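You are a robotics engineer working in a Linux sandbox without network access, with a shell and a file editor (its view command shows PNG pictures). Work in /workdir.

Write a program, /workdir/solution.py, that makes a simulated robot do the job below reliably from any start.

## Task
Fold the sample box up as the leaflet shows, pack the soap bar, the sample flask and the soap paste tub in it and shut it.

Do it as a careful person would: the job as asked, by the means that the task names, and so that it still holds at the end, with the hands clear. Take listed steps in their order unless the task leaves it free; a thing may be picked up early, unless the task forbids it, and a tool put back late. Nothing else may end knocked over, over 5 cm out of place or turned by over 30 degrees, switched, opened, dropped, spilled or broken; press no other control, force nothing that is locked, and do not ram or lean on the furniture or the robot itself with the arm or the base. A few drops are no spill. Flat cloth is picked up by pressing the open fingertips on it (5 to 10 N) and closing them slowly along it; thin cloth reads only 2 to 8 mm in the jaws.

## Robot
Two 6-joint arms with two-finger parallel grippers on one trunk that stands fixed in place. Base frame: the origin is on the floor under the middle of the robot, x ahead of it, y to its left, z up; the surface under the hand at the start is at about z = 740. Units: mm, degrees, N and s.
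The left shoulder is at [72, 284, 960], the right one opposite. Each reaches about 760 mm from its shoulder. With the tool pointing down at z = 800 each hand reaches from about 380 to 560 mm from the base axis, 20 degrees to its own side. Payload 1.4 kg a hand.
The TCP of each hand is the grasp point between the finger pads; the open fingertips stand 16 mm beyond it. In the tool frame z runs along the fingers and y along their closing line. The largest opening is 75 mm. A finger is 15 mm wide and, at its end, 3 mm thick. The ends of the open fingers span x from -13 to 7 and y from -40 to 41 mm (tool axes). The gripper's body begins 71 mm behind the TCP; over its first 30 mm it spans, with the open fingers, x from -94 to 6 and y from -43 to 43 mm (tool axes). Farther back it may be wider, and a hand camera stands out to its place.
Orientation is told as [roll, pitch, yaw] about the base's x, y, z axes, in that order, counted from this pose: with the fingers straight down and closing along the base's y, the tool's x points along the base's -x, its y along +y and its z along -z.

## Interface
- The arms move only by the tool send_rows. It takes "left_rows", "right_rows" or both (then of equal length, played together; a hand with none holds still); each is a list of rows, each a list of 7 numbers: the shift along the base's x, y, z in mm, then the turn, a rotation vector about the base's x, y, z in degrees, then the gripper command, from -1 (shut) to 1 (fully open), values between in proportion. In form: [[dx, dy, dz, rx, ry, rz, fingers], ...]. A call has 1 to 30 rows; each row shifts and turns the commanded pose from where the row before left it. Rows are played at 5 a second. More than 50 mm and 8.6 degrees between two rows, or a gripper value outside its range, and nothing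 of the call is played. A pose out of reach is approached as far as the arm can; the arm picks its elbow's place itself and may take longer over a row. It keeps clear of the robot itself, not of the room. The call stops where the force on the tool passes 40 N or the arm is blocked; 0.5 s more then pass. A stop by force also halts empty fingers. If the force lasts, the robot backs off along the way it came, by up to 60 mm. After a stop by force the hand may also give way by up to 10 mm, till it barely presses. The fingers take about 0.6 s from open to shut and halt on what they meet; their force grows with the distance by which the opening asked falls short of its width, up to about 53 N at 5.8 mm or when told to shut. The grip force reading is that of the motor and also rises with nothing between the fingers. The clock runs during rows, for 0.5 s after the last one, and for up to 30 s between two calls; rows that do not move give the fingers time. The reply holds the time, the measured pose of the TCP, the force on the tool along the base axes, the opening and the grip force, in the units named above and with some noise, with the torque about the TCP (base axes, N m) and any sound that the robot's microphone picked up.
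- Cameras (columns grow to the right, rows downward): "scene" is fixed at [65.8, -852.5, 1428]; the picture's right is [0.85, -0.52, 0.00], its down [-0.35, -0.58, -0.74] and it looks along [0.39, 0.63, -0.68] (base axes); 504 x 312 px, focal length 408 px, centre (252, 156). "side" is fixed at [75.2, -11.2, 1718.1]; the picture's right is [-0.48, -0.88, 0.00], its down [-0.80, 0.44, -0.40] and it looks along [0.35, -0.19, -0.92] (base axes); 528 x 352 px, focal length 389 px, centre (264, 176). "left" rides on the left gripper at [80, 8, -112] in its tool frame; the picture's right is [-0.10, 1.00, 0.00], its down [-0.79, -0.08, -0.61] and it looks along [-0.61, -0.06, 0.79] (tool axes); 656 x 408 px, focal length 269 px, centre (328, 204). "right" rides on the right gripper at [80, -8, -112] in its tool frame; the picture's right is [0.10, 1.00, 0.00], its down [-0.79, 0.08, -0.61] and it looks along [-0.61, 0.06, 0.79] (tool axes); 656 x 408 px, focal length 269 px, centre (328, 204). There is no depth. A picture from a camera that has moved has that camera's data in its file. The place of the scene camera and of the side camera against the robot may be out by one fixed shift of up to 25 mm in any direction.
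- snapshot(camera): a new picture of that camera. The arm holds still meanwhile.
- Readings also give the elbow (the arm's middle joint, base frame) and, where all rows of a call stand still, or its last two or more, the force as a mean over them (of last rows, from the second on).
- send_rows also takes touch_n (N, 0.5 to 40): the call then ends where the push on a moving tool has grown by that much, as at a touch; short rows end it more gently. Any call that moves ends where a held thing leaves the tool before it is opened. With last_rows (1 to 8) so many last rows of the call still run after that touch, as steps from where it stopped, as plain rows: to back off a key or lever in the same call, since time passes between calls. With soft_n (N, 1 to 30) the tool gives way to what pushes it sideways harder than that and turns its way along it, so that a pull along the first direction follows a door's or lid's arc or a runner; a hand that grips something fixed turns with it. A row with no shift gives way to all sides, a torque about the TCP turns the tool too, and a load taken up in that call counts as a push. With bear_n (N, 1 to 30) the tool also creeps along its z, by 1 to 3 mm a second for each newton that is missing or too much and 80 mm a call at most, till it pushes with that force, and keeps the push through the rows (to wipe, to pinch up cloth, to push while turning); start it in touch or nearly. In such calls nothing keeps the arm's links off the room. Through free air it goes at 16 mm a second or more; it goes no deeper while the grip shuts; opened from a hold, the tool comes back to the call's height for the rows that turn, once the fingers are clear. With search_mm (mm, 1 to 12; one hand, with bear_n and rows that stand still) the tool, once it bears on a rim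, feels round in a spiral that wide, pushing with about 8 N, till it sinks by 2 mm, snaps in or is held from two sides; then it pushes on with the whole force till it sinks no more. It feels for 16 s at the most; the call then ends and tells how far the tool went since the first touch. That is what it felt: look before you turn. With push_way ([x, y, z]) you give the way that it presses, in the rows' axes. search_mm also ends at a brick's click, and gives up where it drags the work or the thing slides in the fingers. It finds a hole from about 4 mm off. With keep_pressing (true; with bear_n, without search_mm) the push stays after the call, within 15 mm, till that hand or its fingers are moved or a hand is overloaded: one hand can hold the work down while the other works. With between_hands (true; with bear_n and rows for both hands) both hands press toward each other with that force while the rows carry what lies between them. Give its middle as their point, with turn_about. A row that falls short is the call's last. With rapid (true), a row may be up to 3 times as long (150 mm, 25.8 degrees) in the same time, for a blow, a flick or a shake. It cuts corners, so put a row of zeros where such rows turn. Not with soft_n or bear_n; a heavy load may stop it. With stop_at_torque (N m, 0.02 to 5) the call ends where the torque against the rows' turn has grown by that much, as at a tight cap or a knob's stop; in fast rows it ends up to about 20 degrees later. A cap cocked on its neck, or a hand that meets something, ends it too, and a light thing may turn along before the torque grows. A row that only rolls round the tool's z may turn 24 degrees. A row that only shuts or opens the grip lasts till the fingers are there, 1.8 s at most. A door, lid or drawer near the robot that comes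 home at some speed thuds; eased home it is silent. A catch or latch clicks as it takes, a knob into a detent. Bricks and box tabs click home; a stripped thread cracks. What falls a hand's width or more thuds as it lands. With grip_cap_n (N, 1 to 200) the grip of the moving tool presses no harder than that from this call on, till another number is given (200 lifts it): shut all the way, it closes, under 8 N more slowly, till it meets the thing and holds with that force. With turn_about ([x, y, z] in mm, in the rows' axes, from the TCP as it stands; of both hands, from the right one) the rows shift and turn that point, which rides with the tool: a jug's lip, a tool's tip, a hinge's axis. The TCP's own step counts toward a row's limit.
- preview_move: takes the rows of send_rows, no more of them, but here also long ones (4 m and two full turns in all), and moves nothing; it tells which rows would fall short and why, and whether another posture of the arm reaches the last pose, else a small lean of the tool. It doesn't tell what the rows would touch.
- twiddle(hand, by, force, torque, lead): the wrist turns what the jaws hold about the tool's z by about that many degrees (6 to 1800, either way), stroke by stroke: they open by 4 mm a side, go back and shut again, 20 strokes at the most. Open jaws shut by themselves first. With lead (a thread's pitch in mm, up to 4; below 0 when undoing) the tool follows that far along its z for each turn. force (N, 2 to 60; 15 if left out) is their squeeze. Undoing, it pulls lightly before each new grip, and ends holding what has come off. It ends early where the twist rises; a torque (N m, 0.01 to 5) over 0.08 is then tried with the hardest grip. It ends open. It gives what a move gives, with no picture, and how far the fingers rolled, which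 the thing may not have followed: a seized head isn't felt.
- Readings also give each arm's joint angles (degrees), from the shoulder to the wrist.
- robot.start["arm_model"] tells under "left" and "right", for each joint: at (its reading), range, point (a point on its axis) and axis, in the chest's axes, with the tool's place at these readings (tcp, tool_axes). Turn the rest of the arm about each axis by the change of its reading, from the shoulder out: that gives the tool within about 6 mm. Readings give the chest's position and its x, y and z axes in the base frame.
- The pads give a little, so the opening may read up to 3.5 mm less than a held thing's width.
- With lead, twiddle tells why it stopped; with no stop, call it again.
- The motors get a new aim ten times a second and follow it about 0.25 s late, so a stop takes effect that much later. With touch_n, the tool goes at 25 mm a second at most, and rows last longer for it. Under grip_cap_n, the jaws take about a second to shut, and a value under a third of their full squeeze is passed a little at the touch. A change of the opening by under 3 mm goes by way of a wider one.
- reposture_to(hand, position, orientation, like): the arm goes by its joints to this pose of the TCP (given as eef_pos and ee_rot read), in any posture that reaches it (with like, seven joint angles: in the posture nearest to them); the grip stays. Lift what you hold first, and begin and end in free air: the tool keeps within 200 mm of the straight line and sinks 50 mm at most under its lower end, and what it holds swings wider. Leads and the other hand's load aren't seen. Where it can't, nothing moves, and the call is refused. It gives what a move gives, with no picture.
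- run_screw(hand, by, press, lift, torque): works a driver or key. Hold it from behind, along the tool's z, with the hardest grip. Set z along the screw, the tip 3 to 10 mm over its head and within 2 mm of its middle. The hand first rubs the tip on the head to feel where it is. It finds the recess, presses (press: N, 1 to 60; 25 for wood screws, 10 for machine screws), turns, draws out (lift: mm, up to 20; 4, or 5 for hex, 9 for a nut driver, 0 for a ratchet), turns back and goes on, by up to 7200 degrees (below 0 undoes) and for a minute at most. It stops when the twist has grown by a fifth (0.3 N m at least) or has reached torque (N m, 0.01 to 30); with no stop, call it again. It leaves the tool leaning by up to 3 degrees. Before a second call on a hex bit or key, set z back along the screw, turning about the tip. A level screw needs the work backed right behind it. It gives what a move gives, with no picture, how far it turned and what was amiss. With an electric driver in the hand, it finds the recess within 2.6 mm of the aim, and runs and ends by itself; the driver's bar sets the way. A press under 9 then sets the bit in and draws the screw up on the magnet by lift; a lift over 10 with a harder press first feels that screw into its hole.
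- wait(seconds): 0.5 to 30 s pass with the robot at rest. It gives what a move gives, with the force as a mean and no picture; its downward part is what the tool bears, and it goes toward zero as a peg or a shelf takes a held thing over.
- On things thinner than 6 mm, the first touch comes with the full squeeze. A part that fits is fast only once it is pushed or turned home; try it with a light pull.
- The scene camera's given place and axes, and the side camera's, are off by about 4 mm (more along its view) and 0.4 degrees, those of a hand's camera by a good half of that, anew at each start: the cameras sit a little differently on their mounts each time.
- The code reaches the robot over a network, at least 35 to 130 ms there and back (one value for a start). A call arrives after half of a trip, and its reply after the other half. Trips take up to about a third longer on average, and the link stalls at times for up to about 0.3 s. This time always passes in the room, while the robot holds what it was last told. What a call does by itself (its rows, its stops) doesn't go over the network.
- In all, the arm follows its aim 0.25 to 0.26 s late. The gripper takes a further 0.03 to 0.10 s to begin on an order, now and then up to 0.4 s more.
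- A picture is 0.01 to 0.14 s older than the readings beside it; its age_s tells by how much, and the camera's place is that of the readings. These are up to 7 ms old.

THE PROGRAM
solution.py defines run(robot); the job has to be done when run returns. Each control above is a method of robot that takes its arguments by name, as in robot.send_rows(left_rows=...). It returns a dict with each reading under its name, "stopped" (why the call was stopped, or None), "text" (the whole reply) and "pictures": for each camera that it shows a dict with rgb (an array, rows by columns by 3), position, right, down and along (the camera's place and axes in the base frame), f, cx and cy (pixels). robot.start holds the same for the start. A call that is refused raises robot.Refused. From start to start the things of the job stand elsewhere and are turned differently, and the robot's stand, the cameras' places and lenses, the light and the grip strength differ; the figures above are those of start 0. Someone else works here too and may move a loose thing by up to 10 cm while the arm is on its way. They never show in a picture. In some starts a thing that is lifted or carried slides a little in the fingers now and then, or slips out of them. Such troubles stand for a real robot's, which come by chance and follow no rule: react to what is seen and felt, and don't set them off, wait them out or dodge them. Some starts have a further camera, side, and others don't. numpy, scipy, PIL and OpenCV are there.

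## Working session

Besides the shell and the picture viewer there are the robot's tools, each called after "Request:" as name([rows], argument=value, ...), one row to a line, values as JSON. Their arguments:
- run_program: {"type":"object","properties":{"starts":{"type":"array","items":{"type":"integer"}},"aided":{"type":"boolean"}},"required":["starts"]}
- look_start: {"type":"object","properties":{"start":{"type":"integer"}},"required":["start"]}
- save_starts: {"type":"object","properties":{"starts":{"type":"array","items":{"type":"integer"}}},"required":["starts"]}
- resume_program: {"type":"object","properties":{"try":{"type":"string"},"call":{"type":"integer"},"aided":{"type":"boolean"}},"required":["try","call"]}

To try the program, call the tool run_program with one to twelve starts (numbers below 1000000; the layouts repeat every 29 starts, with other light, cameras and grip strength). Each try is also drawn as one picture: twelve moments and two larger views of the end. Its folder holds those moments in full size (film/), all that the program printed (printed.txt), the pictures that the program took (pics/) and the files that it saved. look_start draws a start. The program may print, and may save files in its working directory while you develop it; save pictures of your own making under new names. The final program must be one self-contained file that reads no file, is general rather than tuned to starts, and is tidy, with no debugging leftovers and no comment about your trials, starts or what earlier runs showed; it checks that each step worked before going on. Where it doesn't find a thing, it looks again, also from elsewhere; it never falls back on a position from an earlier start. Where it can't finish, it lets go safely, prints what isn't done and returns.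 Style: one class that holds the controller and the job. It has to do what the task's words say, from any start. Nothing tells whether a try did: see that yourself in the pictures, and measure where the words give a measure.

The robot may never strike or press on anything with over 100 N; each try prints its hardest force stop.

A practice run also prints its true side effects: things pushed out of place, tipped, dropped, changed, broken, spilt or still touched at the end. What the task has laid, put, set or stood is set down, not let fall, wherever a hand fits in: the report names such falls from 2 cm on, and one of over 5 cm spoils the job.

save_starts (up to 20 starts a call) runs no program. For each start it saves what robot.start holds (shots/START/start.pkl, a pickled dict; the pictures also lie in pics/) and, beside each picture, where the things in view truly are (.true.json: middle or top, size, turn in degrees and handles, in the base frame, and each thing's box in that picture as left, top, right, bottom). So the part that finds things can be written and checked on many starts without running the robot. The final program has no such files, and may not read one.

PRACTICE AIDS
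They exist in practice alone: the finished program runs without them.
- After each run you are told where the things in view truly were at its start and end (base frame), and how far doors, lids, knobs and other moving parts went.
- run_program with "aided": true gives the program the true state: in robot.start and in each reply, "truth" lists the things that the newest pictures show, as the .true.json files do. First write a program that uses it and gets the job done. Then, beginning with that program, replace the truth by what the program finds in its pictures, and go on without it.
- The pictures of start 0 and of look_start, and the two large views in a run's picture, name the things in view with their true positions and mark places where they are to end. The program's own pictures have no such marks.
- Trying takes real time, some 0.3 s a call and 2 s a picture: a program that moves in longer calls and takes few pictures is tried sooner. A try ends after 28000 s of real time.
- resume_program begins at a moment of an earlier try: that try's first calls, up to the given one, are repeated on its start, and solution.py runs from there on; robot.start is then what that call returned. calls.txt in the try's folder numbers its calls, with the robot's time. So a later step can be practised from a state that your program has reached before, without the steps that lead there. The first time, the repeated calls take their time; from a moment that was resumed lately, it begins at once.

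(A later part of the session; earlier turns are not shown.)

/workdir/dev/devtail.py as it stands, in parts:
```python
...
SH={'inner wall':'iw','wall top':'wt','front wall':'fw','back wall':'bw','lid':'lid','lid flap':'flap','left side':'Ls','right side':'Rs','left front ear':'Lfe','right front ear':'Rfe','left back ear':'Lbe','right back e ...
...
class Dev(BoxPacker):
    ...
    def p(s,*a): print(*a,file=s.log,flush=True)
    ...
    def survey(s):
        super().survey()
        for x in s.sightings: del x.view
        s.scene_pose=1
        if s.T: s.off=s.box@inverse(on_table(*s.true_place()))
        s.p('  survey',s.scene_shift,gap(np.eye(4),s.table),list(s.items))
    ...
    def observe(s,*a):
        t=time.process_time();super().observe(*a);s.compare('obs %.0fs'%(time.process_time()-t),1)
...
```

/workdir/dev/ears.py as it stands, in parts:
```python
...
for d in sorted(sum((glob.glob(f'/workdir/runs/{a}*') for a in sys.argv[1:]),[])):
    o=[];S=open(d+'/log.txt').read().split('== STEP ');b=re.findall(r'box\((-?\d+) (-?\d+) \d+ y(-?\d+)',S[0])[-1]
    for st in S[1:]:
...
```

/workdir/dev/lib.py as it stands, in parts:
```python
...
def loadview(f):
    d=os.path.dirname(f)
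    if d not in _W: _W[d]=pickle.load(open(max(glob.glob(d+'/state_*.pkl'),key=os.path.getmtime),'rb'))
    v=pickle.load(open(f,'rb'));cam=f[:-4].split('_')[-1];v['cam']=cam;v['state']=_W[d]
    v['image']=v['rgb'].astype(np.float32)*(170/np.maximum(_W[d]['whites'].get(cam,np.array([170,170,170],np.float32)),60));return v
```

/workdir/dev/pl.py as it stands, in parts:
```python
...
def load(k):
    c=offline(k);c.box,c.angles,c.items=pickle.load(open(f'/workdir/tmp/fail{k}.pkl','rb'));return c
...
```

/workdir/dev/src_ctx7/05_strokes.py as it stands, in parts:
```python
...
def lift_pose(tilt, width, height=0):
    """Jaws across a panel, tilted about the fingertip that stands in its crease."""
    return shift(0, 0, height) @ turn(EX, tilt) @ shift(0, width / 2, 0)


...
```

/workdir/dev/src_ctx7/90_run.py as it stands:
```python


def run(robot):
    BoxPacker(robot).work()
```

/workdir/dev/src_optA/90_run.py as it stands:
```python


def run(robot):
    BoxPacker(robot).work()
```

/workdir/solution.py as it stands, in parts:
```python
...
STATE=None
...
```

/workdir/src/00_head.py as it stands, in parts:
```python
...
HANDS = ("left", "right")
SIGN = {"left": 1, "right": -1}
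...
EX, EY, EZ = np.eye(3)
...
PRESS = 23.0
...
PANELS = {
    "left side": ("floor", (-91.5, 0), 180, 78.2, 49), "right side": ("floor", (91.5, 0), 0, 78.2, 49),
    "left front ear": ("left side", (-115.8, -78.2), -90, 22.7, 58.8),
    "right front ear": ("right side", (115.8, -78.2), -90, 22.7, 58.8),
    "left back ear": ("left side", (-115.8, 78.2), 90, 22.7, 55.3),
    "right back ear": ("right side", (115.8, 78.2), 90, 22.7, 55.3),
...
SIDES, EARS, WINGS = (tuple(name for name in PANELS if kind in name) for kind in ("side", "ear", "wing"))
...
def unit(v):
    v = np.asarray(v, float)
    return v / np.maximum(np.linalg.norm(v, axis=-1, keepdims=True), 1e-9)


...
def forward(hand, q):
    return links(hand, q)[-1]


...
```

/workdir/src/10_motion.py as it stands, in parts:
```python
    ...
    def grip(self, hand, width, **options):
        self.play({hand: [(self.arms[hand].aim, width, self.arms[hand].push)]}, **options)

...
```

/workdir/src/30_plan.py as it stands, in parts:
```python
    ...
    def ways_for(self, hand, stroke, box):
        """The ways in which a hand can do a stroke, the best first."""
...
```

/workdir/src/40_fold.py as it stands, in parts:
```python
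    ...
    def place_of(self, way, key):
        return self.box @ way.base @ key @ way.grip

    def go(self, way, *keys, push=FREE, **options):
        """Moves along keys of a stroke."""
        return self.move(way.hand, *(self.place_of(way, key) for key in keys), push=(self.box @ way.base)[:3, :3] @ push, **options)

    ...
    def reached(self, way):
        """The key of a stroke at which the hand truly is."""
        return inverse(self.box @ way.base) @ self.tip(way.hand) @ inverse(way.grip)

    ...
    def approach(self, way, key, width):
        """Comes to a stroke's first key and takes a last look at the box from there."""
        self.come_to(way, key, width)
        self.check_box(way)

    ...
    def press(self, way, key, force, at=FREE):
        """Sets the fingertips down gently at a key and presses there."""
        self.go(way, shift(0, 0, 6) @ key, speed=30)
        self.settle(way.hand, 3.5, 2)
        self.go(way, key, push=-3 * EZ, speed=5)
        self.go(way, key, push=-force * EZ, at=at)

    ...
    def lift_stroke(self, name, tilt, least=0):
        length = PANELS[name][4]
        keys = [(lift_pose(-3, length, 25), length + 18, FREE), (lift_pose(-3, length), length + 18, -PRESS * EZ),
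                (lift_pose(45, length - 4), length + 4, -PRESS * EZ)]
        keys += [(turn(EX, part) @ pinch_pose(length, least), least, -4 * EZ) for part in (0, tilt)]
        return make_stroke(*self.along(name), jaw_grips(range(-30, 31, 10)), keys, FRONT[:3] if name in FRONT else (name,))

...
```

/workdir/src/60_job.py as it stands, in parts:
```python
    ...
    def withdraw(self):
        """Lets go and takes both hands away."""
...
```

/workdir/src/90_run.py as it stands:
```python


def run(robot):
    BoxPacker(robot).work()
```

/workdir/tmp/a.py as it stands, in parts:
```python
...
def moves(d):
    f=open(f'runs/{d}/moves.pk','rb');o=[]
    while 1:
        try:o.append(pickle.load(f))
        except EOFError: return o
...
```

```bash
cd /workdir && f(){ W=170 dev/st $1 $2 $3| grep -v ' 30[0-9]\]\| 31[0-9]\]\|sure'; }; f 085_start11 17 18 | grep -v 'w7[45]'; f 085_start4 17 | grep -v 'w7[45]';  f 085_start18 21 22 | grep 'sample\|way\|STEP\|vis\|tub(' ; f 085_start23 25 27 | grep 'sample\|way\|STEP\|vis\|tub(\|stop' | head -40
```

```text
== STEP 17 pack the sample flask
 sample sample flask 1.00 [-4.7 1.6 0.5]
 way left cost 4.31 base [-205. 184.1 0.] z [-0.4 0.7 -0.6] x [0.3 -0.6 -0.8]
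603  L[-287 283 43] e[3.2 2.3 -3.8] F[7 -5 1] w62.0 g0
 sample sample flask 0.00 [-727. -85.5 -750.]
!! failed it is not where it was
 vis obs 3s [1.8 -2.4 0.3] flap=64(60) ask[-23. -24. 0.]
MARK 17 call 613
== STEP 18 pack the sample flask
 sample sample flask 1.00 [-2.6 2.8 0.5]
 way left cost 4.56 base [-10.6 -170.6 0.] z [-0.4 0.7 -0.6] x [0.3 -0.6 -0.8]
617  L[-291 282 43] e[3.7 3.6 -3.6] F[6 -6 2] w61.9 g0
 sample sample flask 0.00 [-727. -85.5 -750.]
!! failed it is not where it was
 vis obs 5s [0.8 -2.8 0.3] flap=65(60)
MARK 18 call 627
== STEP 17 pack the sample flask
 sample sample flask 1.00 [-5.9 -1.2 0.5]
 way right cost 0.94 base [18. 44. 2.8] z [0.5 -0. -0.9] x [-0.9 0. -0.5]
544  R[328 34 41] e[-1.3 -2.9 -2.7] F[-3 -4 0] w62.0 g0 ask(584 -338 750 y-21 t0)
 sample sample flask 0.47 [-7. -1.4 0.5]
!! failed it is not where it was
 vis obs 3s [-0.9 -0.7 -0.4]
MARK 17 call 554
== STEP 21 pack the soap paste tub
 sample soap paste tub 1.00 [2.8 0.2 0.5]
 way right cost 1.99 base [-11.5 -182.8 0.] z [0.6 -0.1 -0.8] x [-0.8 0.1 -0.6]
 sample soap paste tub 1.00 [-2.8 0.1 0.5]
676  R[128 -267 27] e[-4.4 -0.5 -11.3] F[-1 0 -3] w53.7 g34 tub(645 -56 759 y60 t2)
677  R[-7 -183 27] e[-4.9 0.3 -4.7] F[5 -1 -2] w53.7 g34 tub(486 -69 764 y72 t3)
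678  R[-7 -183 27] e[0.8 -0.5 0.2] F[4 -1 -3] w53.7 g33 tub(491 -66 768 y72 t1)
679  R[-7 -183 17] e[0. 1.4 1.8] F[0 -1 2] w53.7 g34 tub(489 -66 760 y72 t1)
680  R[-7 -183 17] e[0.1 0.9 1.] F[0 0 2] w53.7 g33 tub(489 -66 759 y72 t1)
681  R[-7 -183 7] e[-1.1 1.2 1.6] F[-1 0 7] w53.7 g34 tub(489 -66 751 y72 t0)
683  R[-7 -183 7] e[0.1 1.2 2.1] F[0 -1 2] w64.7 g0 tub(489 -66 750 y72 t0)
 vis obs 6s [-0.6 -0.2 0.4]
== STEP 22 pack the soap paste tub
 sample soap paste tub 1.00 [-0.4 1.2 0.5]
 way left cost 0.28 base [44. -20. 2.8] z [0.3 0.1 -0.9] x [-0.9 -0.2 -0.3]
 sample soap paste tub 1.00 [4.5 -1.4 0.5]
705  L[-10 -189 5] e[0.9 -1.4 -0.2] F[2 -5 -1] w53.0 g34 tub(490 -65 751 y71 t0)
706  L[-10 -189 25] e[0.5 2.9 -9.4] F[-1 0 -3] w53.0 g34 tub(487 -62 761 y71 t1)
707  L[46 -19 73] e[-0.8 0.8 -4.6] F[-1 -2 1] w53.0 g34 tub(440 98 818 y152 t1)
708  L[46 -19 73] e[0.9 0.6 -4.2] F[2 -5 -1] w53.0 g34 tub(441 98 817 y152 t1)
709  L[46 -19 73] e[-0.4 1.8 -3.3] F[1 -6 -2] w53.0 g35 tub(439 99 817 y152 t1)
710  L[46 -19 73] e[0.9 0.4 0.4] F[0 0 -4] w53.0 g34 tub(441 98 821 y152 t0)
711  L[46 -19 18] e[0.6 2.3 -0.4] F[-1 0 1] w53.0 g34 tub(439 99 766 y152 t0)
712  L[46 -19 18] e[1.6 -1.8 0.6] F[-1 6 0] w53.0 g34 tub(442 97 767 y152 t0)
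713  L[46 -19 18] e[0.1 0.4 -0.8] F[0 0 1] w53.0 g33 tub(440 98 766 y152 t0)
714  L[46 -19 8] e[-1.9 3.6 -3.5] F[0 2 5] w53.0 g34 tub(437 100 754 y152 t1)
716  L[46 -19 8] e[-2.9 6.2 -2.4] F[1 1 2] w64.0 g0 ask(377 139 753 y40 t0) bar(382 58 754 y35 t0) box(396 91 741 y35 t0) lid=-1 tub(437 99 753 y152 t0)
 vis obs 6s [-0.8 0.4 0.4]
== STEP 25 pack the soap paste tub
 sample soap paste tub 1.00 [-0.4 -0.7 0.5]
 way left cost 5.63 base [44. -20. 2.8] z [0.2 -0. -1.] x [1. -0. 0.2]
 sample soap paste tub 1.00 [0.6 -0.9 0.5]
819  L[-169 -226 5] e[2.6 2.1 -0.4] F[1 1 2] w52.9 g36 tub(577 485 750 y-58 t0)
820  L[-169 -226 25] e[-2.7 1. 0.2] F[2 2 -2] w52.9 g36 tub(582 486 771 y-58 t1)
821  L[45 -20 73] e[0.3 0.5 -2.1] F[-4 -1 -2] w52.9 g37 tub(344 304 815 y27 t0)
822  L[45 -20 73] e[0.3 0.4 -0.5] F[-1 0 -4] w52.9 g36 tub(344 304 816 y28 t0)
823  L[45 -20 18] e[0.2 0.3 11.1] F[1 0 10] w52.9 g36 tub(342 304 775 y28 t1)
825  L[45 -20 18] e[2.3 0.7 7.7] F[1 1 20] w52.9 g36 tub(341 304 773 y27 t7)
826  L[45 -20 18] e[3.8 0.6 6.5] F[-1 1 20] w52.9 g36 tub(340 304 772 y28 t10)
827  L[45 -20 8] e[16.9 1.9 5.8] F[-1 0 18] w53.0 g37 ask(399 232 753 y-6 t0) bar(394 298 754 y-9 t0) box(388 279 741 y174 t0) tub(329 304 762 y30 t23)
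828  L[45 -20 8] e[16.9 1.9 6.3] F[-3 0 14] w53.0 g37 tub(328 304 762 y30 t23)
829  L[45 -20 8] e[11.6 2.4 -5.1] F[0 0 7] w64.3 g2 ask(400 233 753 y-5 t0) bar(394 299 754 y-8 t0) box(389 280 741 y174 t0) fw=89 tub(330 304 757 y28 t9)
 vis obs 5s [2.7 -1.1 0.4] flap=64(59) bar[12. -2. -6.]
== STEP 26 pack the soap paste tub
 sample soap paste tub 0.83 [-2.2 1.6 -6.5]
 way left cost 16.72 base [-171.8 -121.2 0.] z [0. 0. -1.] x [0.1 -1. 0.]
 sample soap paste tub 0.58 [7.5 -0.3 -6.5]
848  L[51 -17 25] e[-3.4 -0.5 2.] F[0 -1 -2] w52.6 g36 bar(396 298 754 y-7 t0) tub(335 304 779 y28 t11)
849  L[-172 -121 25] e[-1.5 -1.4 -2.7] F[7 2 0] w52.6 g37 tub(571 393 774 y-56 t9)
850  L[-172 -121 25] e[-0.6 0.9 -8.8] F[-7 -1 -2] w52.6 g36 tub(569 391 767 y-56 t10)
851  L[-172 -121 25] e[-1.7 0.3 0.9] F[-8 -2 -2] w52.6 g36 tub(571 392 778 y-56 t10)
852  L[-172 -121 15] e[-3.8 -0.5 6.6] F[0 1 0] w52.6 g36 tub(573 392 774 y-56 t9)
853  L[-172 -121 15] e[0.2 0.2 0.7] F[0 0 0] w52.6 g35 tub(569 392 768 y-56 t9)
854  L[-172 -121 5] e[4. 1.2 -4.3] F[-2 1 7] w52.6 g36 tub(565 392 754 y-56 t10)
855  L[-172 -121 5] e[4.8 0.4 -4.2] F[6 2 2] w52.6 g35 tub(565 392 754 y-56 t9)
856  L[-172 -121 5] e[0.2 -0.7 -4.6] F[-2 0 1] w63.4 g0 tub(564 395 750 y-59 t0)
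857  L[-172 -121 60] e[0.2 -0.8 -3.3] F[0 0 -2] w63.4 g0 tub(566 395 750 y-59 t0)
 vis obs 4s [3.2 -1. 0.5] flap=64(59)
== STEP 27 pack the soap paste tub
 sample soap paste tub 1.00 [-0.9 -0.5 0.5]
 way left cost 16.33 base [44. -20. 2.8] z [-0.2 0. -1.] x [1. -0. -0.2]
 sample soap paste tub 1.00 [-0.2 -3.6 0.5]
878  L[-169 -126 5] e[0.5 1.5 -3.9] F[0 0 2] w53.3 g36 tub(565 395 750 y-59 t0)
879  L[-169 -126 25] e[0.6 1.6 -3.1] F[-1 0 -2] w53.3 g35 tub(566 395 771 y-59 t0)
880  L[43 -20 73] e[1.1 -1.1 -0.8] F[-4 0 -1] w53.3 g35 tub(339 307 821 y25 t1)
881  L[43 -20 18] e[3.4 -0.3 6.6] F[1 0 10] w53.3 g36 tub(335 306 775 y26 t2)
882  L[43 -20 18] e[6.3 0.1 -0.1] F[3 0 11] w53.3 g36 tub(334 306 769 y27 t17)
883  L[43 -20 18] e[5.8 0.2 -0.8] F[7 0 8] w53.3 g35 ask(401 233 753 y-5 t0) fw=90 tub(334 306 768 y28 t20)
```

```bash
cd /workdir && f(){ W=170 dev/st $1 $2 $3| grep -v ' 30[0-9]\]\| 31[0-9]\]\|sure'; }; f 085_start23 24 | grep -v 'w7[45]'; f 085_start3 9 | grep -v 'w7[45]' | tail -26; cat src/04s_samples.py; cat dev/mont.py; python3 - <<'E'
exec(open('dev/lib.py').read())
a=[loadview(f)['rgb'] for f in ('runs/085_start11/v604_left.pkl','runs/085_start4/v545_right.pkl')]
cv2.imwrite('tmp/a.png',np.hstack(a)[...,::-1])
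E
```

```text
== STEP 24 pack the soap bar
 sample soap bar 0.86 [-0.6 -4.6 0.]
 way left cost 2.63 base [-30. -18. 2.8] z [-0.6 -0.1 -0.8] x [0.8 -0.1 -0.6]
783  L[-318 24 47] e[3.3 2.8 -3.8] F[7 0 0] w69.7 g0
 sample soap bar 0.53 [9.7 -14.2 0.]
785  L[-330 32 37] e[3.5 0.4 -3.8] F[10 -1 0] w69.7 g0
786  L[-330 32 37] e[-3.1 -0.2 5.4] F[6 0 1] w69.7 g0
787  L[-330 32 37] e[-1.2 0.3 1.] F[-9 -1 -2] w69.7 g0
788  L[-330 32 12] e[-0.4 1. 1.4] F[1 0 1] w69.7 g0
789  L[-330 32 12] e[-0.4 2.2 -4.2] F[5 0 2] w52.1 g36 bar(698 228 751 y-55 t0)
790  L[-330 32 32] e[-1.4 2.1 2.1] F[-8 0 -4] w52.1 g36 bar(698 228 777 y-55 t0)
791  L[-34 -19 80] e[5.9 -0.6 -5.2] F[-4 -1 -2] w52.1 g36 bar(398 298 818 y-9 t2)
792  L[-34 -19 80] e[1.8 -0.9 -1.2] F[0 -1 -4] w52.1 g36 bar(402 298 821 y-9 t0)
793  L[-34 -19 80] e[0.6 -0.6 -0.3] F[0 -1 -4] w52.1 g36 bar(403 298 822 y-9 t0)
794  L[-34 -19 25] e[7.9 0.5 -4.7] F[-1 0 1] w52.1 g36 bar(394 298 764 y-8 t2)
795  L[-34 -19 25] e[-2. 1.2 0.9] F[1 1 -3] w52.1 g35 bar(405 295 768 y-9 t0)
796  L[-34 -19 25] e[-1.9 1. 0.7] F[-3 0 -3] w52.1 g36 bar(405 296 769 y-9 t0)
797  L[-34 -19 25] e[2.7 -0.5 -1.8] F[-2 0 -4] w52.1 g36 bar(400 298 766 y-9 t1)
798  L[-34 -19 15] e[12. 0. -5.5] F[4 -1 13] w51.8 g36 bar(391 299 754 y-9 t1)
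799  L[-34 -19 15] e[7.3 -0.6 -3.9] F[2 0 4] w51.8 g35 bar(395 299 754 y-9 t1)
800  L[-34 -19 15] e[4.5 -1. -2.6] F[0 1 1] w62.9 g0 ask(401 232 753 y-6 t0) bar(395 298 754 y-9 t0) box(390 279 741 y174 t0)
801  L[-34 -19 70] e[-4. -1.6 3.4] F[0 0 -2] w62.9 g0
 vis obs 5s [2.5 -0.3 -0.3] flap=64(59) bar[12. -3. -6.]
MARK 24 call 810
290  L[4 34 32] e[-3.1 0.2 -1.9] F[1 0 1] w0.0 g42
 vis chk [-0.7 0.6 0.4]
292  L[4 34 13] e[2.3 4.5 1.5] F[-3 -3 1] w0.0 g42
293  L[4 34 13] e[2.3 -1.1 0.4] F[0 1 2] w0.0 g43
294  L[4 34 7] e[3.2 -0.7 -0.9] F[-2 0 5] w0.0 g42 box(358 230 741 y-20 t0)
295  L[4 34 7] e[3.2 0.7 -3.7] F[-1 2 22] w0.0 g43
296  R[65 -192 33] e[-3.2 -2.8 -3.] F[0 0 1] w0.1 g42 Rs=83
 vis chk [0.8 -0.4 0.1]
298  R[65 -192 8] e[-2.5 -1.6 -1.3] F[1 -1 3] w0.1 g42
299  R[65 -192 8] e[-1.4 0.7 -0.2] F[-2 -4 3] w0.1 g42
300  R[65 -174 8] e[-0.4 -6.4 -1.5] F[-1 -5 2] w0.1 g42 iw=22
302  R[65 -89 66] e[-0.5 3.8 6.3] F[-1 -8 3] w58.0 g1 fw=62 iw=29 wt=3
303  R[65 -74 50] e[-1.7 14.2 23.7] F[-2 -7 12] w56.6 g0 Lfe=93 Rfe=93 box(359 230 741 y-20 t0) fw=91 iw=28 wt=1
304  R[65 -68 36] e[-3.2 20.6 30.5] F[-3 -8 16] w49.4 g7 Lfe=149 Ls=70 Rfe=150 Rs=70 fw=105 iw=26 wt=5
305  R[65 -71 25] e[-2.1 33.1 38.2] F[-2 -5 18] w39.1 g20 Lfe=153 Ls=61 Rfe=153 Rs=61 fw=111 iw=25 wt=7
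306  R[65 -78 22] e[-1.1 49.1 37.3] F[-1 -1 15] w29.0 g22 Lfe=151 Ls=57 Rfe=151 Rs=57 fw=113 iw=32
307  R[65 -78 22] e[-1. 49.3 38.1] F[-1 3 16] w28.0 g26 Lfe=150 Rfe=150
308  R[65 -78 22] e[-1.3 49.3 43.4] F[-2 4 19] w14.0 g58 Lfe=152 Ls=56 Rfe=152 Rs=56 fw=114 iw=22 wt=4
!! failed the inner wall did not come down
309  L[3 35 7] e[3.5 -1.6 -0.2] F[0 0 2] w0.0 g43 wt=3
310  R[65 -78 22] e[0.7 44.4 57.] F[-3 0 15] w9.1 g57 Lfe=151 Ls=55 Rfe=151 Rs=55 box(359 229 741 y-20 t0) iw=14 wt=-2
311  R[65 -78 22] e[0.1 38.7 49.2] F[-1 3 11] w23.7 g5 Lfe=118 Ls=61 Rfe=118 Rs=61 fw=101 iw=36 wt=7
312  R[62 -78 40] e[2.5 29.4 34.3] F[0 7 4] w23.0 g2 Lfe=101 Ls=66 Rfe=101 Rs=66 fw=92 iw=42
314  L[-11 58 26] e[3.8 0.4 1.9] F[1 0 -3] w0.0 g42
 vis obs 6s [-3.4 2.1 0.7] Rw=3(0)
MARK 9 call 322
def sample_corners(name):
    """Points that span a sample, from its middle."""
    length, width, height = SAMPLES[name][0]
    radius = 6 if length > width else width / 2
    ring = (radius - 0.6) * COMPASS + np.sign(COMPASS) * (length / 2 - radius, width / 2 - radius, 0)
    points = np.r_[ring + (height / 2 - 2) * EZ, ring - (height / 2 - 2) * EZ]
    if name == "sample flask":
        return np.r_[np.minimum(points, 28), 9.5 * COMPASS[:, ::-1] + length / 2 * EX]
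    return points


def sample_patches(name, view, table):
    """The pixels of the largest patches on the table that have a sample's colours."""
    hue, saturation, value = np.moveaxis(cv2.cvtColor(cv2.GaussianBlur(view["image"], (0, 0), 0.6), cv2.COLOR_RGB2HSV), -1, 0)
    mask = np.any([(np.abs((hue - middle + 180) % 360 - 180) < spread) & (saturation > least) & (saturation * value > 65 * least)
                   for middle, spread, least in HUES[name]], 0)
    _, labels, sizes, centres = cv2.connectedComponentsWithStats(cv2.dilate(np.uint8(mask), np.ones((5, 5))))
    spots = unproject(view, view["pose"], centres, TABLE + 12)
    likely = ((block_distance(spots, (table, (*MAT.min(0), -99), (*MAT.max(0), 99))) < 5) & (sizes[:, 4] > 90)
              & (unit(view["pose"][:3, 3] - spots)[:, 2] > 0.42))
    return [np.argwhere(mask & (labels == i))[:, ::-1] for i in np.argsort(-sizes[:, 4]) if i and likely[i]][:3]


def fit_sample(name, view, patch):
    """The pose in which a sample's silhouette spans a patch of its colours, and the share of the silhouette that then fits."""
    reaches, corners = patch @ COMPASS[:, :2].T, sample_corners(name)
    clear = sample(view["covered"], patch[reaches.argmax(0)] + 3 * COMPASS[:, :2], 1) == 0
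    middle = unproject(view, view["pose"], patch.mean(0), TABLE + 12)
    scale = 0.6 + 2 * view["f"] / np.linalg.norm(view["pose"][:3, 3] - middle)

    def pose(x, yaw, height):
        return on_table(*(middle[:2] + x[:2]), yaw + x[2]) @ shift(0, 0, SAMPLES[name][0][2] / 2 + height)

    def misfit(x, *start):
        lack = (project(view, view["pose"], carry(pose(x, *start), corners)) @ COMPASS[:, :2].T).max(0) - reaches.max(0) - 0.8
        return np.r_[np.where(clear, lack, np.minimum(lack, 0)) / scale, x / 30]

    fits = [(least_squares(misfit, np.zeros(3), args=start, loss="cauchy", max_nfev=15), start) for start in zip(*grid(range(0, 360, 60), (0, 24)))]
    fit, start = min(fits, key=lambda fit: fit[0].cost * (1 + fit[1][1] / 12))
    return pose(fit.x, *start), np.mean(clear & (np.abs(fit.fun[:-3]) < 1.2))


import pickle,numpy as np,cv2,sys
def mont(ims,cols,w=None):
    H=max(i.shape[0] for i in ims);W=max(i.shape[1] for i in ims)
    rows=(len(ims)+cols-1)//cols
    o=np.zeros((rows*H,cols*W,3),np.uint8)
    for k,i in enumerate(ims):
        o[k//cols*H:k//cols*H+i.shape[0],k%cols*W:k%cols*W+i.shape[1]]=i
    return o
if __name__=='__main__':
    ims=[]
    for s in range(29):
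        d=pickle.load(open(f'shots/{s}/start.pkl','rb'))
        im=d['pictures']['scene']['rgb'][:,:,::-1].copy()
        cv2.putText(im,str(s),(5,20),0,0.7,(0,255,255),2)
        ims.append(im)
        print(s,list(d['pictures']),[ (v['rgb'].shape[:2],round(v['f'])) for v in d['pictures'].values()],d['pictures']['scene']['position'],d['left_eef_pos'],d['right_eef_pos'],d['chest position'])
    cv2.imwrite('tmp/m0.png',mont(ims[:12],3));cv2.imwrite('tmp/m1.png',mont(ims[12:24],3))
```

View /workdir/tmp/a.png

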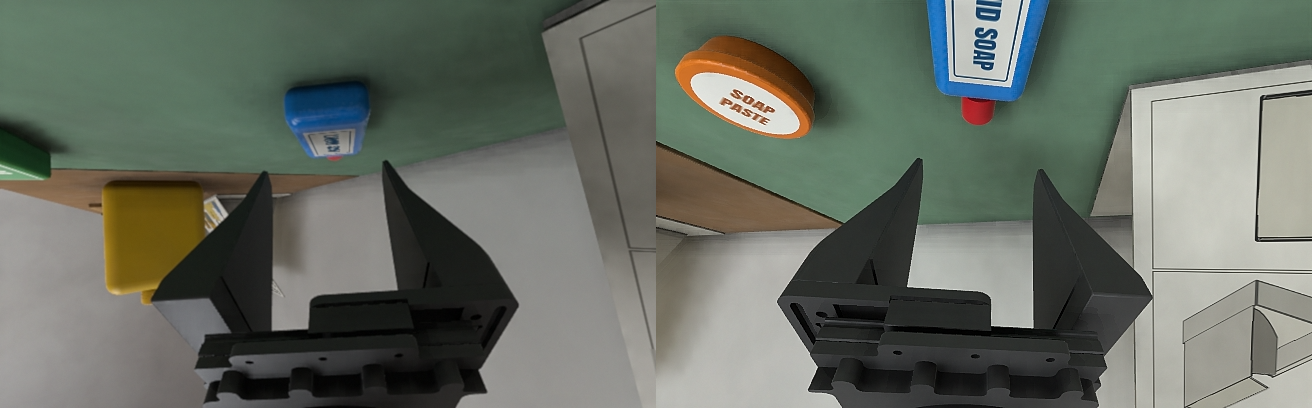

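```bash
cd /workdir && cat > dev/lift2.py <<'E'
exec(open('dev/lib.py').read())
import re
def moves(d):
    f=open(f'{d}/moves.pk','rb');o=[]
    while 1:
        try:o.append(pickle.load(f))
        except EOFError: return o
for d in sorted(glob.glob(f'runs/{sys.argv[1]}_*')):
    M=moves(d);L=[]
    step=''
    for l in open(d+'/log.txt'):
        if 'STEP' in l: step=''.join(w[0] for w in l.split()[3:] if w not in('fold','the'))
        if 'vis chk' in l: chk=l.split('chk')[1].strip()
        for m in re.finditer(r'[LR] aim\[(.*?)\] e\[(.*?)\] F\[(.*?)\] w(\S+) g(\S+)',l): L.append((step,*[np.array(m[i].split(),float) for i in(1,2,3)],float(m[4]),float(m[5]),chk if step else ''))
    assert len(L)==len(M)
    for i,m in enumerate(M):
        if abs(m[6][2]+PRESS)<.5 and abs(abs(m[6][4])-12)<.1 and m[1]=='move':
            h=m[0];o=np.sign(-m[6][4])
            def tilt(m):
                q=m[3];A,B=forward(h,q+m[7]),forward(h,q);return np.degrees(o*(B[2,1]-A[2,1]))
            ln={'su':49,'iw':45.8,'wu':39,'fi':40.1}[L[i][0][-2:]]
            ok=L[i+3][4]>ln-5 or L[i+4][4]>ln-3
            A=forward(h,m[3])
            print(d[-2:],'%4s'%L[i][0],h[0],'ok ' if ok else 'BAD','tilt %.1f %.1f %.1f %.1f'%tuple(tilt(M[j]) for j in(i-1,i,i+1,i+2)),'Fz %d %d'%(L[i][3][2],L[i+1][3][2]),'ez %.1f %.1f'%(L[i-1][2][2],L[i][2][2]),'w %.1f g%d %.1f'%(L[i+1][4]-ln,L[i+1][5],L[i+2][4]-ln),'p%d'%np.degrees(np.arcsin(A[2,0])),'q5=%d'%m[3][5],re.sub(' +',' ',L[i][6]))
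E
python3 dev/lift2.py 085
```

```text
Traceback (most recent call last):
  File "/workdir/dev/lift2.py", line 14, in <module>
    for m in re.finditer(r'[LR] aim\[(.*?)\] e\[(.*?)\] F\[(.*?)\] w(\S+) g(\S+)',l): L.append((step,*[np.array(m[i].split(),float) for i in(1,2,3)],float(m[4]),float(m[5]),chk if step else ''))
                                                                                                                                                                             ^^^
NameError: name 'chk' is not defined. Did you mean: 'chr'?
```

```bash
cd /workdir && sed -i "s/    step=''/    step=chk=''/" dev/lift2.py && python3 dev/lift2.py 085 | sort -k4,4 -s | cut -c1-120
```

```text
t0  rsu r BAD tilt 1.2 1.3 0.9 -0.7 Fz 19 20 ez 0.8 -1.3 w -2.5 g16 -12.4 p-10 q5=-67 [-0.7 1. -0.1]
t0  ciw l BAD tilt -1.2 -1.9 -1.7 -3.6 Fz 23 23 ez -6.5 -7.8 w 5.0 g15 -7.8 p-14 q5=-12 [-0.9 -0.1 -0.5]
17  rsu l BAD tilt 0.4 0.5 0.3 -1.7 Fz 19 18 ez -3.7 -6.1 w -0.7 g17 -17.0 p-4 q5=-64 [ 1. -1.9 0.3]
17  rsu l BAD tilt 0.6 0.8 1.5 -1.7 Fz 18 17 ez -3.2 -6.1 w -4.7 g15 -17.2 p-6 q5=102 [ 1.3 -1.4 -0.2]
17  rsu l BAD tilt 0.5 0.6 0.5 -1.6 Fz 18 19 ez -3.4 -6.0 w 0.6 g15 -17.3 p-4 q5=-69 [ 1.5 -1.7 0.2]
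18 llwu l BAD tilt -0.0 -0.1 0.1 -1.7 Fz 21 21 ez -1.9 -3.2 w 1.7 g16 -16.9 p-4 q5=-16 [-1.2 0.8 0.4]
18 rlwu l BAD tilt 0.1 -0.0 0.1 -2.2 Fz 18 17 ez -2.8 -4.7 w 2.7 g16 -17.6 p-5 q5=-52 [1.3 2.2 0.3]
t2 llwu l BAD tilt 0.3 0.4 0.8 -1.9 Fz 19 18 ez -2.8 -4.7 w 0.3 g15 -18.0 p7 q5=-63 [2.2 0.5 1.2]
23  ciw l BAD tilt 0.2 -0.0 0.3 -2.7 Fz 18 17 ez -3.4 -6.4 w 2.4 g16 -17.1 p-12 q5=82 [0.1 0.1 0.1]
23  ciw l BAD tilt -1.0 -1.4 -0.6 -1.1 Fz 17 16 ez -6.0 -9.2 w -1.1 g15 -14.7 p-13 q5=82 [ 1.2 -0.3 -0.6]
t3 rlwu l BAD tilt 0.2 0.2 0.1 -1.8 Fz 19 18 ez -1.0 -3.4 w 1.9 g15 -17.2 p1 q5=61 [-0.8 1. 0.8]
t3  lfi l BAD tilt 0.3 0.2 0.2 -0.4 Fz 19 21 ez -0.7 -2.9 w -0.5 g16 -17.8 p-1 q5=-44 [-2.5 3.7 0.5]
t4  rsu r BAD tilt 0.5 0.2 0.1 -1.7 Fz 19 18 ez -3.9 -6.2 w 1.0 g15 -17.2 p-2 q5=-53 [ 0.2 -1.4 -0.1]
t0  rsu r ok  tilt 1.0 1.3 0.7 -1.0 Fz 20 20 ez 0.3 -1.5 w -4.5 g16 -4.6 p0 q5=-64 [-0.4 0.8 -0. ]
t0  lsu l ok  tilt 0.3 0.1 0.2 0.0 Fz 24 24 ez -0.3 -3.2 w 3.9 g16 -4.4 p-24 q5=-24 [ 0. -0.8 -0. ]
t0  ciw l ok  tilt 0.0 -0.4 -0.3 -1.4 Fz 24 24 ez -2.0 -4.6 w 4.6 g16 -7.1 p-14 q5=-11 [-0.5 0.4 -0.4]
t0 llwu r ok  tilt 1.2 1.0 0.8 0.1 Fz 20 20 ez 0.7 -1.5 w 0.0 g16 -2.6 p9 q5=-51 [-1.9 0.3 -0.1]
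t0 rlwu r ok  tilt -0.5 -0.6 -0.5 -1.3 Fz 22 21 ez -0.9 -1.4 w 4.8 g16 -1.9 p1 q5=-37 [ 0.3 2.1 -1. ]
t0  lfi r ok  tilt 0.3 0.0 0.1 -0.4 Fz 26 26 ez 0.4 -0.5 w 1.4 g15 -3.1 p3 q5=3 [-2.5 1.7 0.4]
t1  lsu l ok  tilt 0.4 -0.2 -0.2 -0.9 Fz 22 22 ez -1.0 -1.9 w 0.2 g18 -3.7 p1 q5=12 [-1.5 -0.3 0.1]
t1  rsu l ok  tilt 0.6 0.5 0.5 -0.5 Fz 19 18 ez 0.0 -1.5 w -1.6 g17 -4.0 p-8 q5=-27 [ 2. -2.6 -0.4]
t1  ciw r ok  tilt -0.5 -1.1 -0.9 -2.3 Fz 20 18 ez -4.9 -8.5 w 2.7 g14 -12.4 p-11 q5=-4 [-3. -1.5 -0. ]
t1 llwu l ok  tilt 0.1 -0.4 0.2 -0.4 Fz 20 19 ez -1.9 -3.8 w 0.3 g15 -2.4 p20 q5=24 [-2. 2.7 0.4]
t1 rlwu l ok  tilt 0.4 -0.0 0.3 -0.8 Fz 20 21 ez -1.8 -2.4 w 2.9 g16 -2.1 p2 q5=-15 [ 0.7 -1.7 -0.4]
t1  lfi l ok  tilt -0.1 0.1 0.3 -0.6 Fz 22 22 ez -1.4 -2.7 w 0.9 g14 -3.9 p11 q5=40 [ 0.3 -0.3 -0.1]
t1  lfi l ok  tilt 0.1 0.1 0.4 -1.0 Fz 21 22 ez -1.7 -2.5 w -0.1 g17 -3.0 p2 q5=29 [ 1.4 -0.1 -0.6]
t1  lfi l ok  tilt -0.3 -0.4 -0.1 -0.7 Fz 21 20 ez -4.2 -4.8 w 3.7 g14 -3.9 p2 q5=36 [ 0.8 -0.4 -0.5]
11  rsu l ok  tilt 0.7 0.3 0.7 -1.6 Fz 20 21 ez 0.3 -1.4 w 0.2 g15 -4.5 p11 q5=-46 [ 0.5 -0.4 0.1]
11  lsu l ok  tilt 0.5 0.3 0.3 -0.0 Fz 26 25 ez 0.9 -0.3 w 1.7 g16 -4.0 p-4 q5=-21 [-0. -0.4 0.1]
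11  ciw r ok  tilt -0.6 -1.2 -1.0 -0.8 Fz 25 24 ez -2.4 -5.8 w 3.8 g16 1.3 p-15 q5=3 [-0. -3. 0.9]
11 llwu r ok  tilt 0.3 0.0 0.0 -0.7 Fz 18 19 ez -1.4 -4.0 w 3.1 g15 -2.1 p-8 q5=-37 [-1.3 2.6 0.3]
11 rlwu r ok  tilt -0.1 -0.6 -0.4 -0.5 Fz 19 19 ez -2.1 -5.0 w 4.2 g16 -2.3 p-7 q5=12 [3. 2.9 0.1]
11  lfi l ok  tilt -0.0 -0.4 -0.1 -0.9 Fz 19 19 ez -2.3 -3.9 w 2.3 g15 -4.7 p-9 q5=45 [-0.2 -1.5 -0.3]
13  rsu l ok  tilt 0.5 0.2 0.3 -0.2 Fz 21 19 ez -1.7 -3.9 w 0.5 g16 -3.9 p-9 q5=-13 [ 1. -0.3 0.1]
13  lsu l ok  tilt 0.3 -0.0 -0.0 -0.5 Fz 20 19 ez -2.8 -6.2 w 4.3 g15 -4.0 p-9 q5=18 [ 2.1 -0.7 -0.2]
13  ciw r ok  tilt -0.6 -1.2 -0.4 -1.2 Fz 18 18 ez -5.1 -8.6 w -0.4 g15 -7.5 p-22 q5=-26 [-0.3 -2.5 -0.6]
13 llwu l ok  tilt 0.0 -0.1 0.1 -0.5 Fz 21 21 ez -1.9 -3.3 w 3.4 g14 -2.9 p9 q5=17 [-2.3 -0.2 0.3]
13 rlwu l ok  tilt 0.1 0.4 0.3 -0.5 Fz 18 18 ez -1.5 -2.7 w 1.1 g15 -1.7 p-9 q5=-24 [ 2.4 1.1 -0.3]
13  lfi l ok  tilt -0.1 -0.1 0.0 -0.6 Fz 22 23 ez -0.1 -1.4 w 3.5 g15 -3.8 p10 q5=53 [-0.2 -0. 0.2]
17  rsu l ok  tilt 0.6 0.4 0.5 -1.3 Fz 18 16 ez -3.2 -5.7 w -2.5 g16 -15.4 p-13 q5=-74 [ 1.3 -1.7 0.1]
18  lsu l ok  tilt 0.6 0.5 0.4 -0.9 Fz 24 25 ez -1.0 -4.2 w -0.7 g16 -4.2 p-13 q5=-7 [-0.7 -1. -0. ]
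18  rsu l ok  tilt 0.6 0.4 1.0 -1.1 Fz 18 18 ez -2.5 -4.9 w -1.0 g15 -4.7 p-13 q5=-39 [ 0.1 -2.2 0.3]
18  ciw r ok  tilt -0.4 -1.2 -0.6 -0.2 Fz 20 21 ez -2.7 -7.0 w -0.3 g15 -3.4 p-19 q5=-14 [-1.5 -0.2 0.2]
18 llwu l ok  tilt -0.1 -0.5 -0.5 -0.9 Fz 21 22 ez -1.7 -3.5 w 0.5 g17 -2.5 p4 q5=-14 [-1.1 1.4 0.6]
18 rlwu l ok  tilt 0.3 0.3 0.1 -1.8 Fz 19 19 ez -3.1 -5.3 w -1.3 g16 -1.4 p-6 q5=-51 [ 0.6 1.2 -0.2]
18  lfi l ok  tilt 0.3 0.6 1.2 0.0 Fz 21 21 ez -2.9 -4.3 w -0.9 g16 -3.8 p7 q5=29 [-2.2 3.1 0. ]
t2  rsu l ok  tilt 0.6 0.1 0.2 -0.6 Fz 22 22 ez -0.8 -2.7 w 2.8 g16 -4.5 p9 q5=-19 [ 0.9 -1.1 -0. ]
t2  lsu l ok  tilt 0.5 0.2 0.4 -0.2 Fz 19 20 ez -0.4 -1.8 w -1.5 g15 -4.4 p10 q5=21 [ 0.1 -0.9 0.2]
t2  ciw l ok  tilt 0.1 0.2 0.7 -0.3 Fz 18 18 ez -2.2 -4.0 w -0.5 g16 -3.8 p-20 q5=103 [ 2.7 -0.5 0.3]
t2 llwu l ok  tilt -0.0 0.0 0.1 -0.9 Fz 18 17 ez -3.1 -4.5 w 2.3 g15 -1.9 p-2 q5=-66 [2.5 0.3 0.8]
t2 rlwu r ok  tilt 0.2 -0.4 0.1 -0.5 Fz 19 21 ez -1.9 -3.7 w 0.6 g16 -2.8 p-26 q5=-8 [ 1.3 1.1 -0.6]
t2  lfi l ok  tilt -0.0 -0.2 -0.1 -0.6 Fz 24 23 ez -1.7 -3.1 w 3.0 g15 -4.0 p10 q5=-12 [1.7 1.4 0.6]
23  rsu l ok  tilt 0.3 -0.0 0.3 -0.7 Fz 20 22 ez -1.9 -4.5 w 2.9 g15 -4.2 p6 q5=-20 [ 0.9 -1. -0.1]
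23  lsu l ok  tilt 0.6 0.0 0.4 -0.6 Fz 19 20 ez -1.4 -3.3 w -1.0 g15 -4.4 p5 q5=20 [-0.8 -0. 0.4]
23 llwu l ok  tilt 0.4 0.3 0.9 -1.2 Fz 18 18 ez -2.5 -4.7 w 0.2 g15 -2.2 p8 q5=-58 [2.1 1.6 0.8]
23 rlwu r ok  tilt 0.1 -0.4 0.1 -0.4 Fz 19 21 ez -2.6 -5.9 w 1.0 g15 -2.9 p-28 q5=-3 [1.5 3.6 0.1]
23  lfi l ok  tilt -0.2 -0.6 0.4 -0.7 Fz 19 20 ez -4.8 -6.1 w -0.8 g16 -4.0 p6 q5=-10 [ 1.5 2.4 -0.5]
t3  rsu l ok  tilt 0.7 0.3 -0.1 -1.1 Fz 18 19 ez -0.7 -3.6 w -3.1 g15 -3.5 p-2 q5=-58 [0.1 3. 0.2]
t3  lsu l ok  tilt 0.4 1.0 0.9 -0.3 Fz 24 24 ez 0.3 -5.0 w 1.8 g16 -4.6 p-27 q5=-34 [-0.6 -0.2 0.1]
t3  ciw l ok  tilt -0.7 -1.0 -0.1 -1.0 Fz 18 17 ez -2.1 -6.3 w -0.5 g16 -3.8 p-26 q5=29 [ 0.4 -1.2 0.7]
t3 llwu l ok  tilt 0.3 1.7 1.9 -0.0 Fz 29 28 ez 2.4 -2.9 w 4.1 g17 -3.0 p-24 q5=41 [-4.7 2.8 -0.1]
t3 rlwu l ok  tilt -0.0 -0.4 -0.7 -1.4 Fz 19 19 ez -1.7 -4.3 w -1.0 g16 -1.5 p1 q5=61 [0.3 1.3 0.3]
t4  rsu r ok  tilt 0.4 0.2 0.2 -0.7 Fz 18 18 ez -4.9 -7.1 w -1.7 g15 -4.8 p-11 q5=-51 [-0.2 -1. -1. ]
t4  lsu r ok  tilt 0.7 0.9 0.9 -0.4 Fz 24 25 ez -1.8 -6.7 w 1.6 g16 -4.8 p-29 q5=-24 [0.8 0.9 0.4]
t4  ciw r ok  tilt 0.3 0.0 0.1 -0.1 Fz 25 25 ez -1.3 -4.0 w 3.2 g16 -4.7 p-18 q5=10 [ 2.6 -0.8 -0.4]
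t4 llwu r ok  tilt 0.2 0.3 0.3 -0.8 Fz 19 20 ez -3.9 -7.2 w 2.0 g15 -3.0 p-29 q5=-13 [-1.6 -1.2 -0.8]
t4 rlwu r ok  tilt 0.4 -0.1 0.5 -0.4 Fz 18 17 ez -5.9 -8.9 w 0.6 g16 -3.1 p-20 q5=-37 [-0.4 -0.9 -0.1]
t4  lfi l ok  tilt 0.0 -0.7 -0.5 -1.5 Fz 22 23 ez -3.8 -6.3 w 3.7 g16 -2.8 p-12 q5=8 [-0.7 2.9 -0.4]
```

```bash
cd /workdir && sed -i "s/'q5=%d'%m\[3\]\[5\]/'far%.1f'%(o*A[:2,1]@unit(A[:2,3]-(60,300*SIGN[h])))/" dev/lift2.py && python3 dev/lift2.py 085 | grep -v ciw | awk '{for(i=1;i<=NF;i++) if($i~/^far/) print substr($i,4),$3}' | sort -n | awk '{printf "%s:%s ",$1,$2}'; echo; cat dev/build.py; ls dev; cat dev/all.py 2>/dev/null | head -30
```

```text
-0.9:l -0.8:l -0.7:l -0.7:l -0.7:r -0.6:l -0.6:l -0.5:l -0.4:l -0.4:l -0.4:r -0.3:l -0.3:l -0.3:l -0.3:l -0.2:l -0.2:r -0.2:r -0.1:l -0.1:r -0.1:r 0.2:l 0.2:l 0.2:r 0.3:l 0.3:l 0.4:l 0.4:l 0.4:l 0.4:l 0.4:l 0.5:l 0.5:l 0.5:l 0.6:l 0.6:r 0.6:r 0.7:l 0.7:l 0.8:l 0.8:l 0.8:l 0.8:r 0.8:r 0.9:l 0.9:l 0.9:l 0.9:l 0.9:l 0.9:l 0.9:l 0.9:r 0.9:r 0.9:r 1.0:l 1.0:l 1.0:l 
import sys,glob,base64,zlib,pickle
src=''.join(open(f).read() for f in sorted(glob.glob('/workdir/src/[0-8]*.py')))
if len(sys.argv)>1:
    src+=open('/workdir/dev/devtail.py').read()
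    st=None;src+='\nBUILT=%d\n'%__import__('time').time()
    if len(sys.argv)>2:
        d=pickle.load(open(f'/workdir/runs/{sys.argv[2]}/state_{sys.argv[3]}.pkl','rb'));d['reading'].pop('pictures',None)
        print('resume call',d['calls']);st=base64.b64encode(zlib.compress(pickle.dumps(d)))
    src+='\nimport base64,zlib\nSTATE=%s\n'%('zlib.decompress(base64.b64decode(%r))'%st if st else None)
    src+=open(f'/workdir/dev/{sys.argv[1]}.py').read()
else: src+=open('/workdir/src/90_run.py').read()
open('/workdir/solution.py','w').write(src)
compile(src,'solution.py','exec')
a1.py
a2.py
a3.py
a4.py
a5.py
a6.py
a7.py
a8.py
a9.py
all.py
blk.py
build.py
devtail.py
dry.py
e1.py
e10.py
e11.py
e2.py
e3.py
e4.py
e5.py
e6.py
e7.py
e8.py
e9.py
ears.py
f0.py
f1.py
f2.py
f3.py
f4.py
f5.py
f6.py
f7.py
fing.py
fing2.py
fit0.py
flow.py
fr.py
front_across.txt
front_face.txt
front_tilt.txt
fs
g1.py
g2.py
g3.py
geo0.py
h1.py
h2.py
h3.py
h4.py
h5.py
h6.py
h7.py
h8.py
k
kin.py
kin0.py
l
lay.py
lib.py
lib0.py
lift2.py
lifts.py
mont.py
mv.py
old_stick.txt
pl.py
s1.py
s2.py
s3.py
s4.py
s5.py
s6.py
src_ctx3
src_ctx5
src_ctx7
src_optA
st
sub.py
sum.py
tables.pkl
true.pkl
v.py
v1.py
v2.py
v3.py
v4.py
v5.py
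v6.py
vdata.py
z.py
def run(robot):
    if time.time()>BUILT+900 and not STATE: return print('late')
    c=Dev(robot,STATE)
    if STATE: c.survey=lambda:None
    t=time.time()
    try: c.work()
    except SystemExit: pass
    finally: c.p('END began %.0f real %.0f cpu %.0f'%(t-BUILT,time.time()-t,time.process_time()))
```

```bash
cd /workdir && python3 dev/lift2.py 085 | grep -v ciw | awk '{for(i=1;i<=NF;i++) if($i~/^far/) print substr($i,4),$4}' | sort -n | awk '{printf "%s:%s ",$1,$2}'; echo; grep END runs/085*/log.txt; W=170 dev/st 085_start1 11 | grep -v ' 30[0-9]\]\| 31[0-9]\]\|sure\|w7[45]' | tail -14
```

```text
-0.9:ok -0.8:ok -0.7:ok -0.7:ok -0.7:ok -0.6:ok -0.6:ok -0.5:ok -0.4:ok -0.4:ok -0.4:ok -0.3:BAD -0.3:ok -0.3:ok -0.3:ok -0.2:ok -0.2:ok -0.2:ok -0.1:ok -0.1:ok -0.1:ok 0.2:ok 0.2:ok 0.2:ok 0.3:ok 0.3:ok 0.4:ok 0.4:ok 0.4:ok 0.4:ok 0.4:ok 0.5:ok 0.5:ok 0.5:ok 0.6:ok 0.6:ok 0.6:ok 0.7:BAD 0.7:ok 0.8:BAD 0.8:BAD 0.8:ok 0.8:ok 0.8:ok 0.9:BAD 0.9:BAD 0.9:BAD 0.9:BAD 0.9:ok 0.9:ok 0.9:ok 0.9:ok 0.9:ok 0.9:ok 1.0:BAD 1.0:BAD 1.0:ok 
runs/085_start0/log.txt:END began 141 real 2115 cpu 202
runs/085_start1/log.txt:END began 147 real 2609 cpu 250
runs/085_start11/log.txt:END began 146 real 1870 cpu 163
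runs/085_start13/log.txt:END began 118 real 2484 cpu 248
runs/085_start17/log.txt:END began 117 real 405 cpu 45
runs/085_start18/log.txt:END began 119 real 2613 cpu 208
runs/085_start2/log.txt:END began 142 real 2568 cpu 227
runs/085_start23/log.txt:END began 117 real 2972 cpu 273
runs/085_start3/log.txt:END began 166 real 2714 cpu 400
runs/085_start4/log.txt:END began 169 real 2467 cpu 219
 vis chk [-3. -1.5 -0.]
301  R[0 -160 10] e[2.3 -0.4 3.2] F[0 1 1] w64.3 g0
302  R[0 -160 10] e[1. 0.3 -1.5] F[1 0 1] w64.3 g0
303  R[0 -160 4] e[-3.2 0.7 -3.2] F[0 2 5] w64.2 g0 fw=0
304  R[0 -160 4] e[-3.8 0.6 -4.8] F[-3 2 11] w64.2 g0
305  R[0 -160 4] e[-3.5 0.4 -4.9] F[2 0 12] w50.3 g1 bar(564 -20 751 y-16 t0) box(356 103 742 y45 t0) fw=-0
306  R[0 -160 4] e[-4.6 1.2 -8.5] F[3 -1 20] w50.2 g1
307  R[0 -160 4] e[-4.8 0.7 -8.6] F[-1 0 18] w48.5 g14
308  R[0 -153 20] e[-2.2 4.1 -3.2] F[-3 -1 25] w33.4 g15 Rfe=84 Rs=86 box(358 109 742 y44 t0) bw=-0 iw=40 wt=7
312  R[-1 -151 20] e[0. 0. 0.] F[0 0 2] w40.7 g0
!! failed the card slipped out of the fingers
314  R[-4 -137 34] e[-1.8 0.2 -0.8] F[-1 -1 -3] w39.8 g0 Rfe=84 Rs=83 wt=-1
 vis obs 6s [-2.5 -1.1 -0.6] fw=8(0) iw=0(18)
MARK 11 call 322
```

```bash
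cd /workdir && cp -r src dev/src_ctx8 && cat > dev/l1.py <<'E'
def trial(c,name,way,bias,rebase,cap=19):
    self=c
    length, outward = PANELS[name][4], np.sign(way.grip[1, 1]) * EY
    self.approach(way, lift_pose(-3, length, 25), length + 18)
    a0=c.T[name]['now']
    self.press(way, lift_pose(-3.5+bias, length, 1), 10, at=-16 * outward)
    self.grip(way.hand, length + 4, grip_cap_n=200)
    sink=0
    if rebase: sink=min(0,self.reached(way)[2,3]-2)
    self.go(way, lift_pose(-2.5+bias, length, 1+sink), push=-PRESS * EZ, at=-12 * outward)
    self.grip(way.hand, length - 16, grip_cap_n=cap)
    w0=width = self.reading[way.hand + "_width"];F=self.reading[way.hand+'_ft_force'][2];t0=np.degrees(self.reached(way)[2,1])
    self.go(way, lift_pose(0, width, -1+sink),lift_pose(3, width, -1+sink), push=-PRESS * EZ, at=-width / 2 * outward, speed=30)
    w,g=self.reading[way.hand + "_width"],self.reading[way.hand + "_gripper_force"];a1=c.T[name]['now']
    c.p('TRIAL',SH[name],'bias',bias,'reb',rebase,'OK ' if g>8 and w>length-9 else 'BAD','a %.1f>%.1f w %.1f>%.1f F%.0f t0 %.1f t1 %.1f'%(a0,a1,w0-length,w-length,F,t0,np.degrees(self.reached(way)[2,1])))
    self.go(way, lift_pose(-5+bias, width, 1+sink), push=-10 * EZ, at=10 * outward, speed=30)
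    self.go(way)
    self.grip(way.hand, length + 10, grip_cap_n=200)
    self.go(way, lift_pose(-3, length, 25))
def run(robot):
    c=Dev(robot,STATE);c.survey();c.observe();L=[]
    for name in SIDES+WINGS+('lid flap',):
        for h in HANDS:
            for w in c.ways_for(h,c.lift_stroke(name,0),c.box)[:12]:
                A=c.place_of(w,np.eye(4));far=np.sign(w.grip[1,1])*A[:2,1]@unit(A[:2,3]-(60,300*SIGN[h]))
                if w.cost<3.5: L.append((far-w.cost/10,far,name,w))
    _,far,name,w=max(L,key=lambda x:x[0]);c.p('FAR',round(far,2),name,w.hand,round(w.cost,1))
    for bias,reb in ((0,0),(0,1),(-1.5,0),(-3,0),(-1.5,1),(-3,1),(-4.5,1),(0,0),(1.5,1)):
        try: trial(c,name,w,bias,reb)
        except InterruptedError as e: c.p('!!',e);c.withdraw();c.observe()
    c.withdraw()
E
python3 dev/build.py l1
```

```text
(no output)
```

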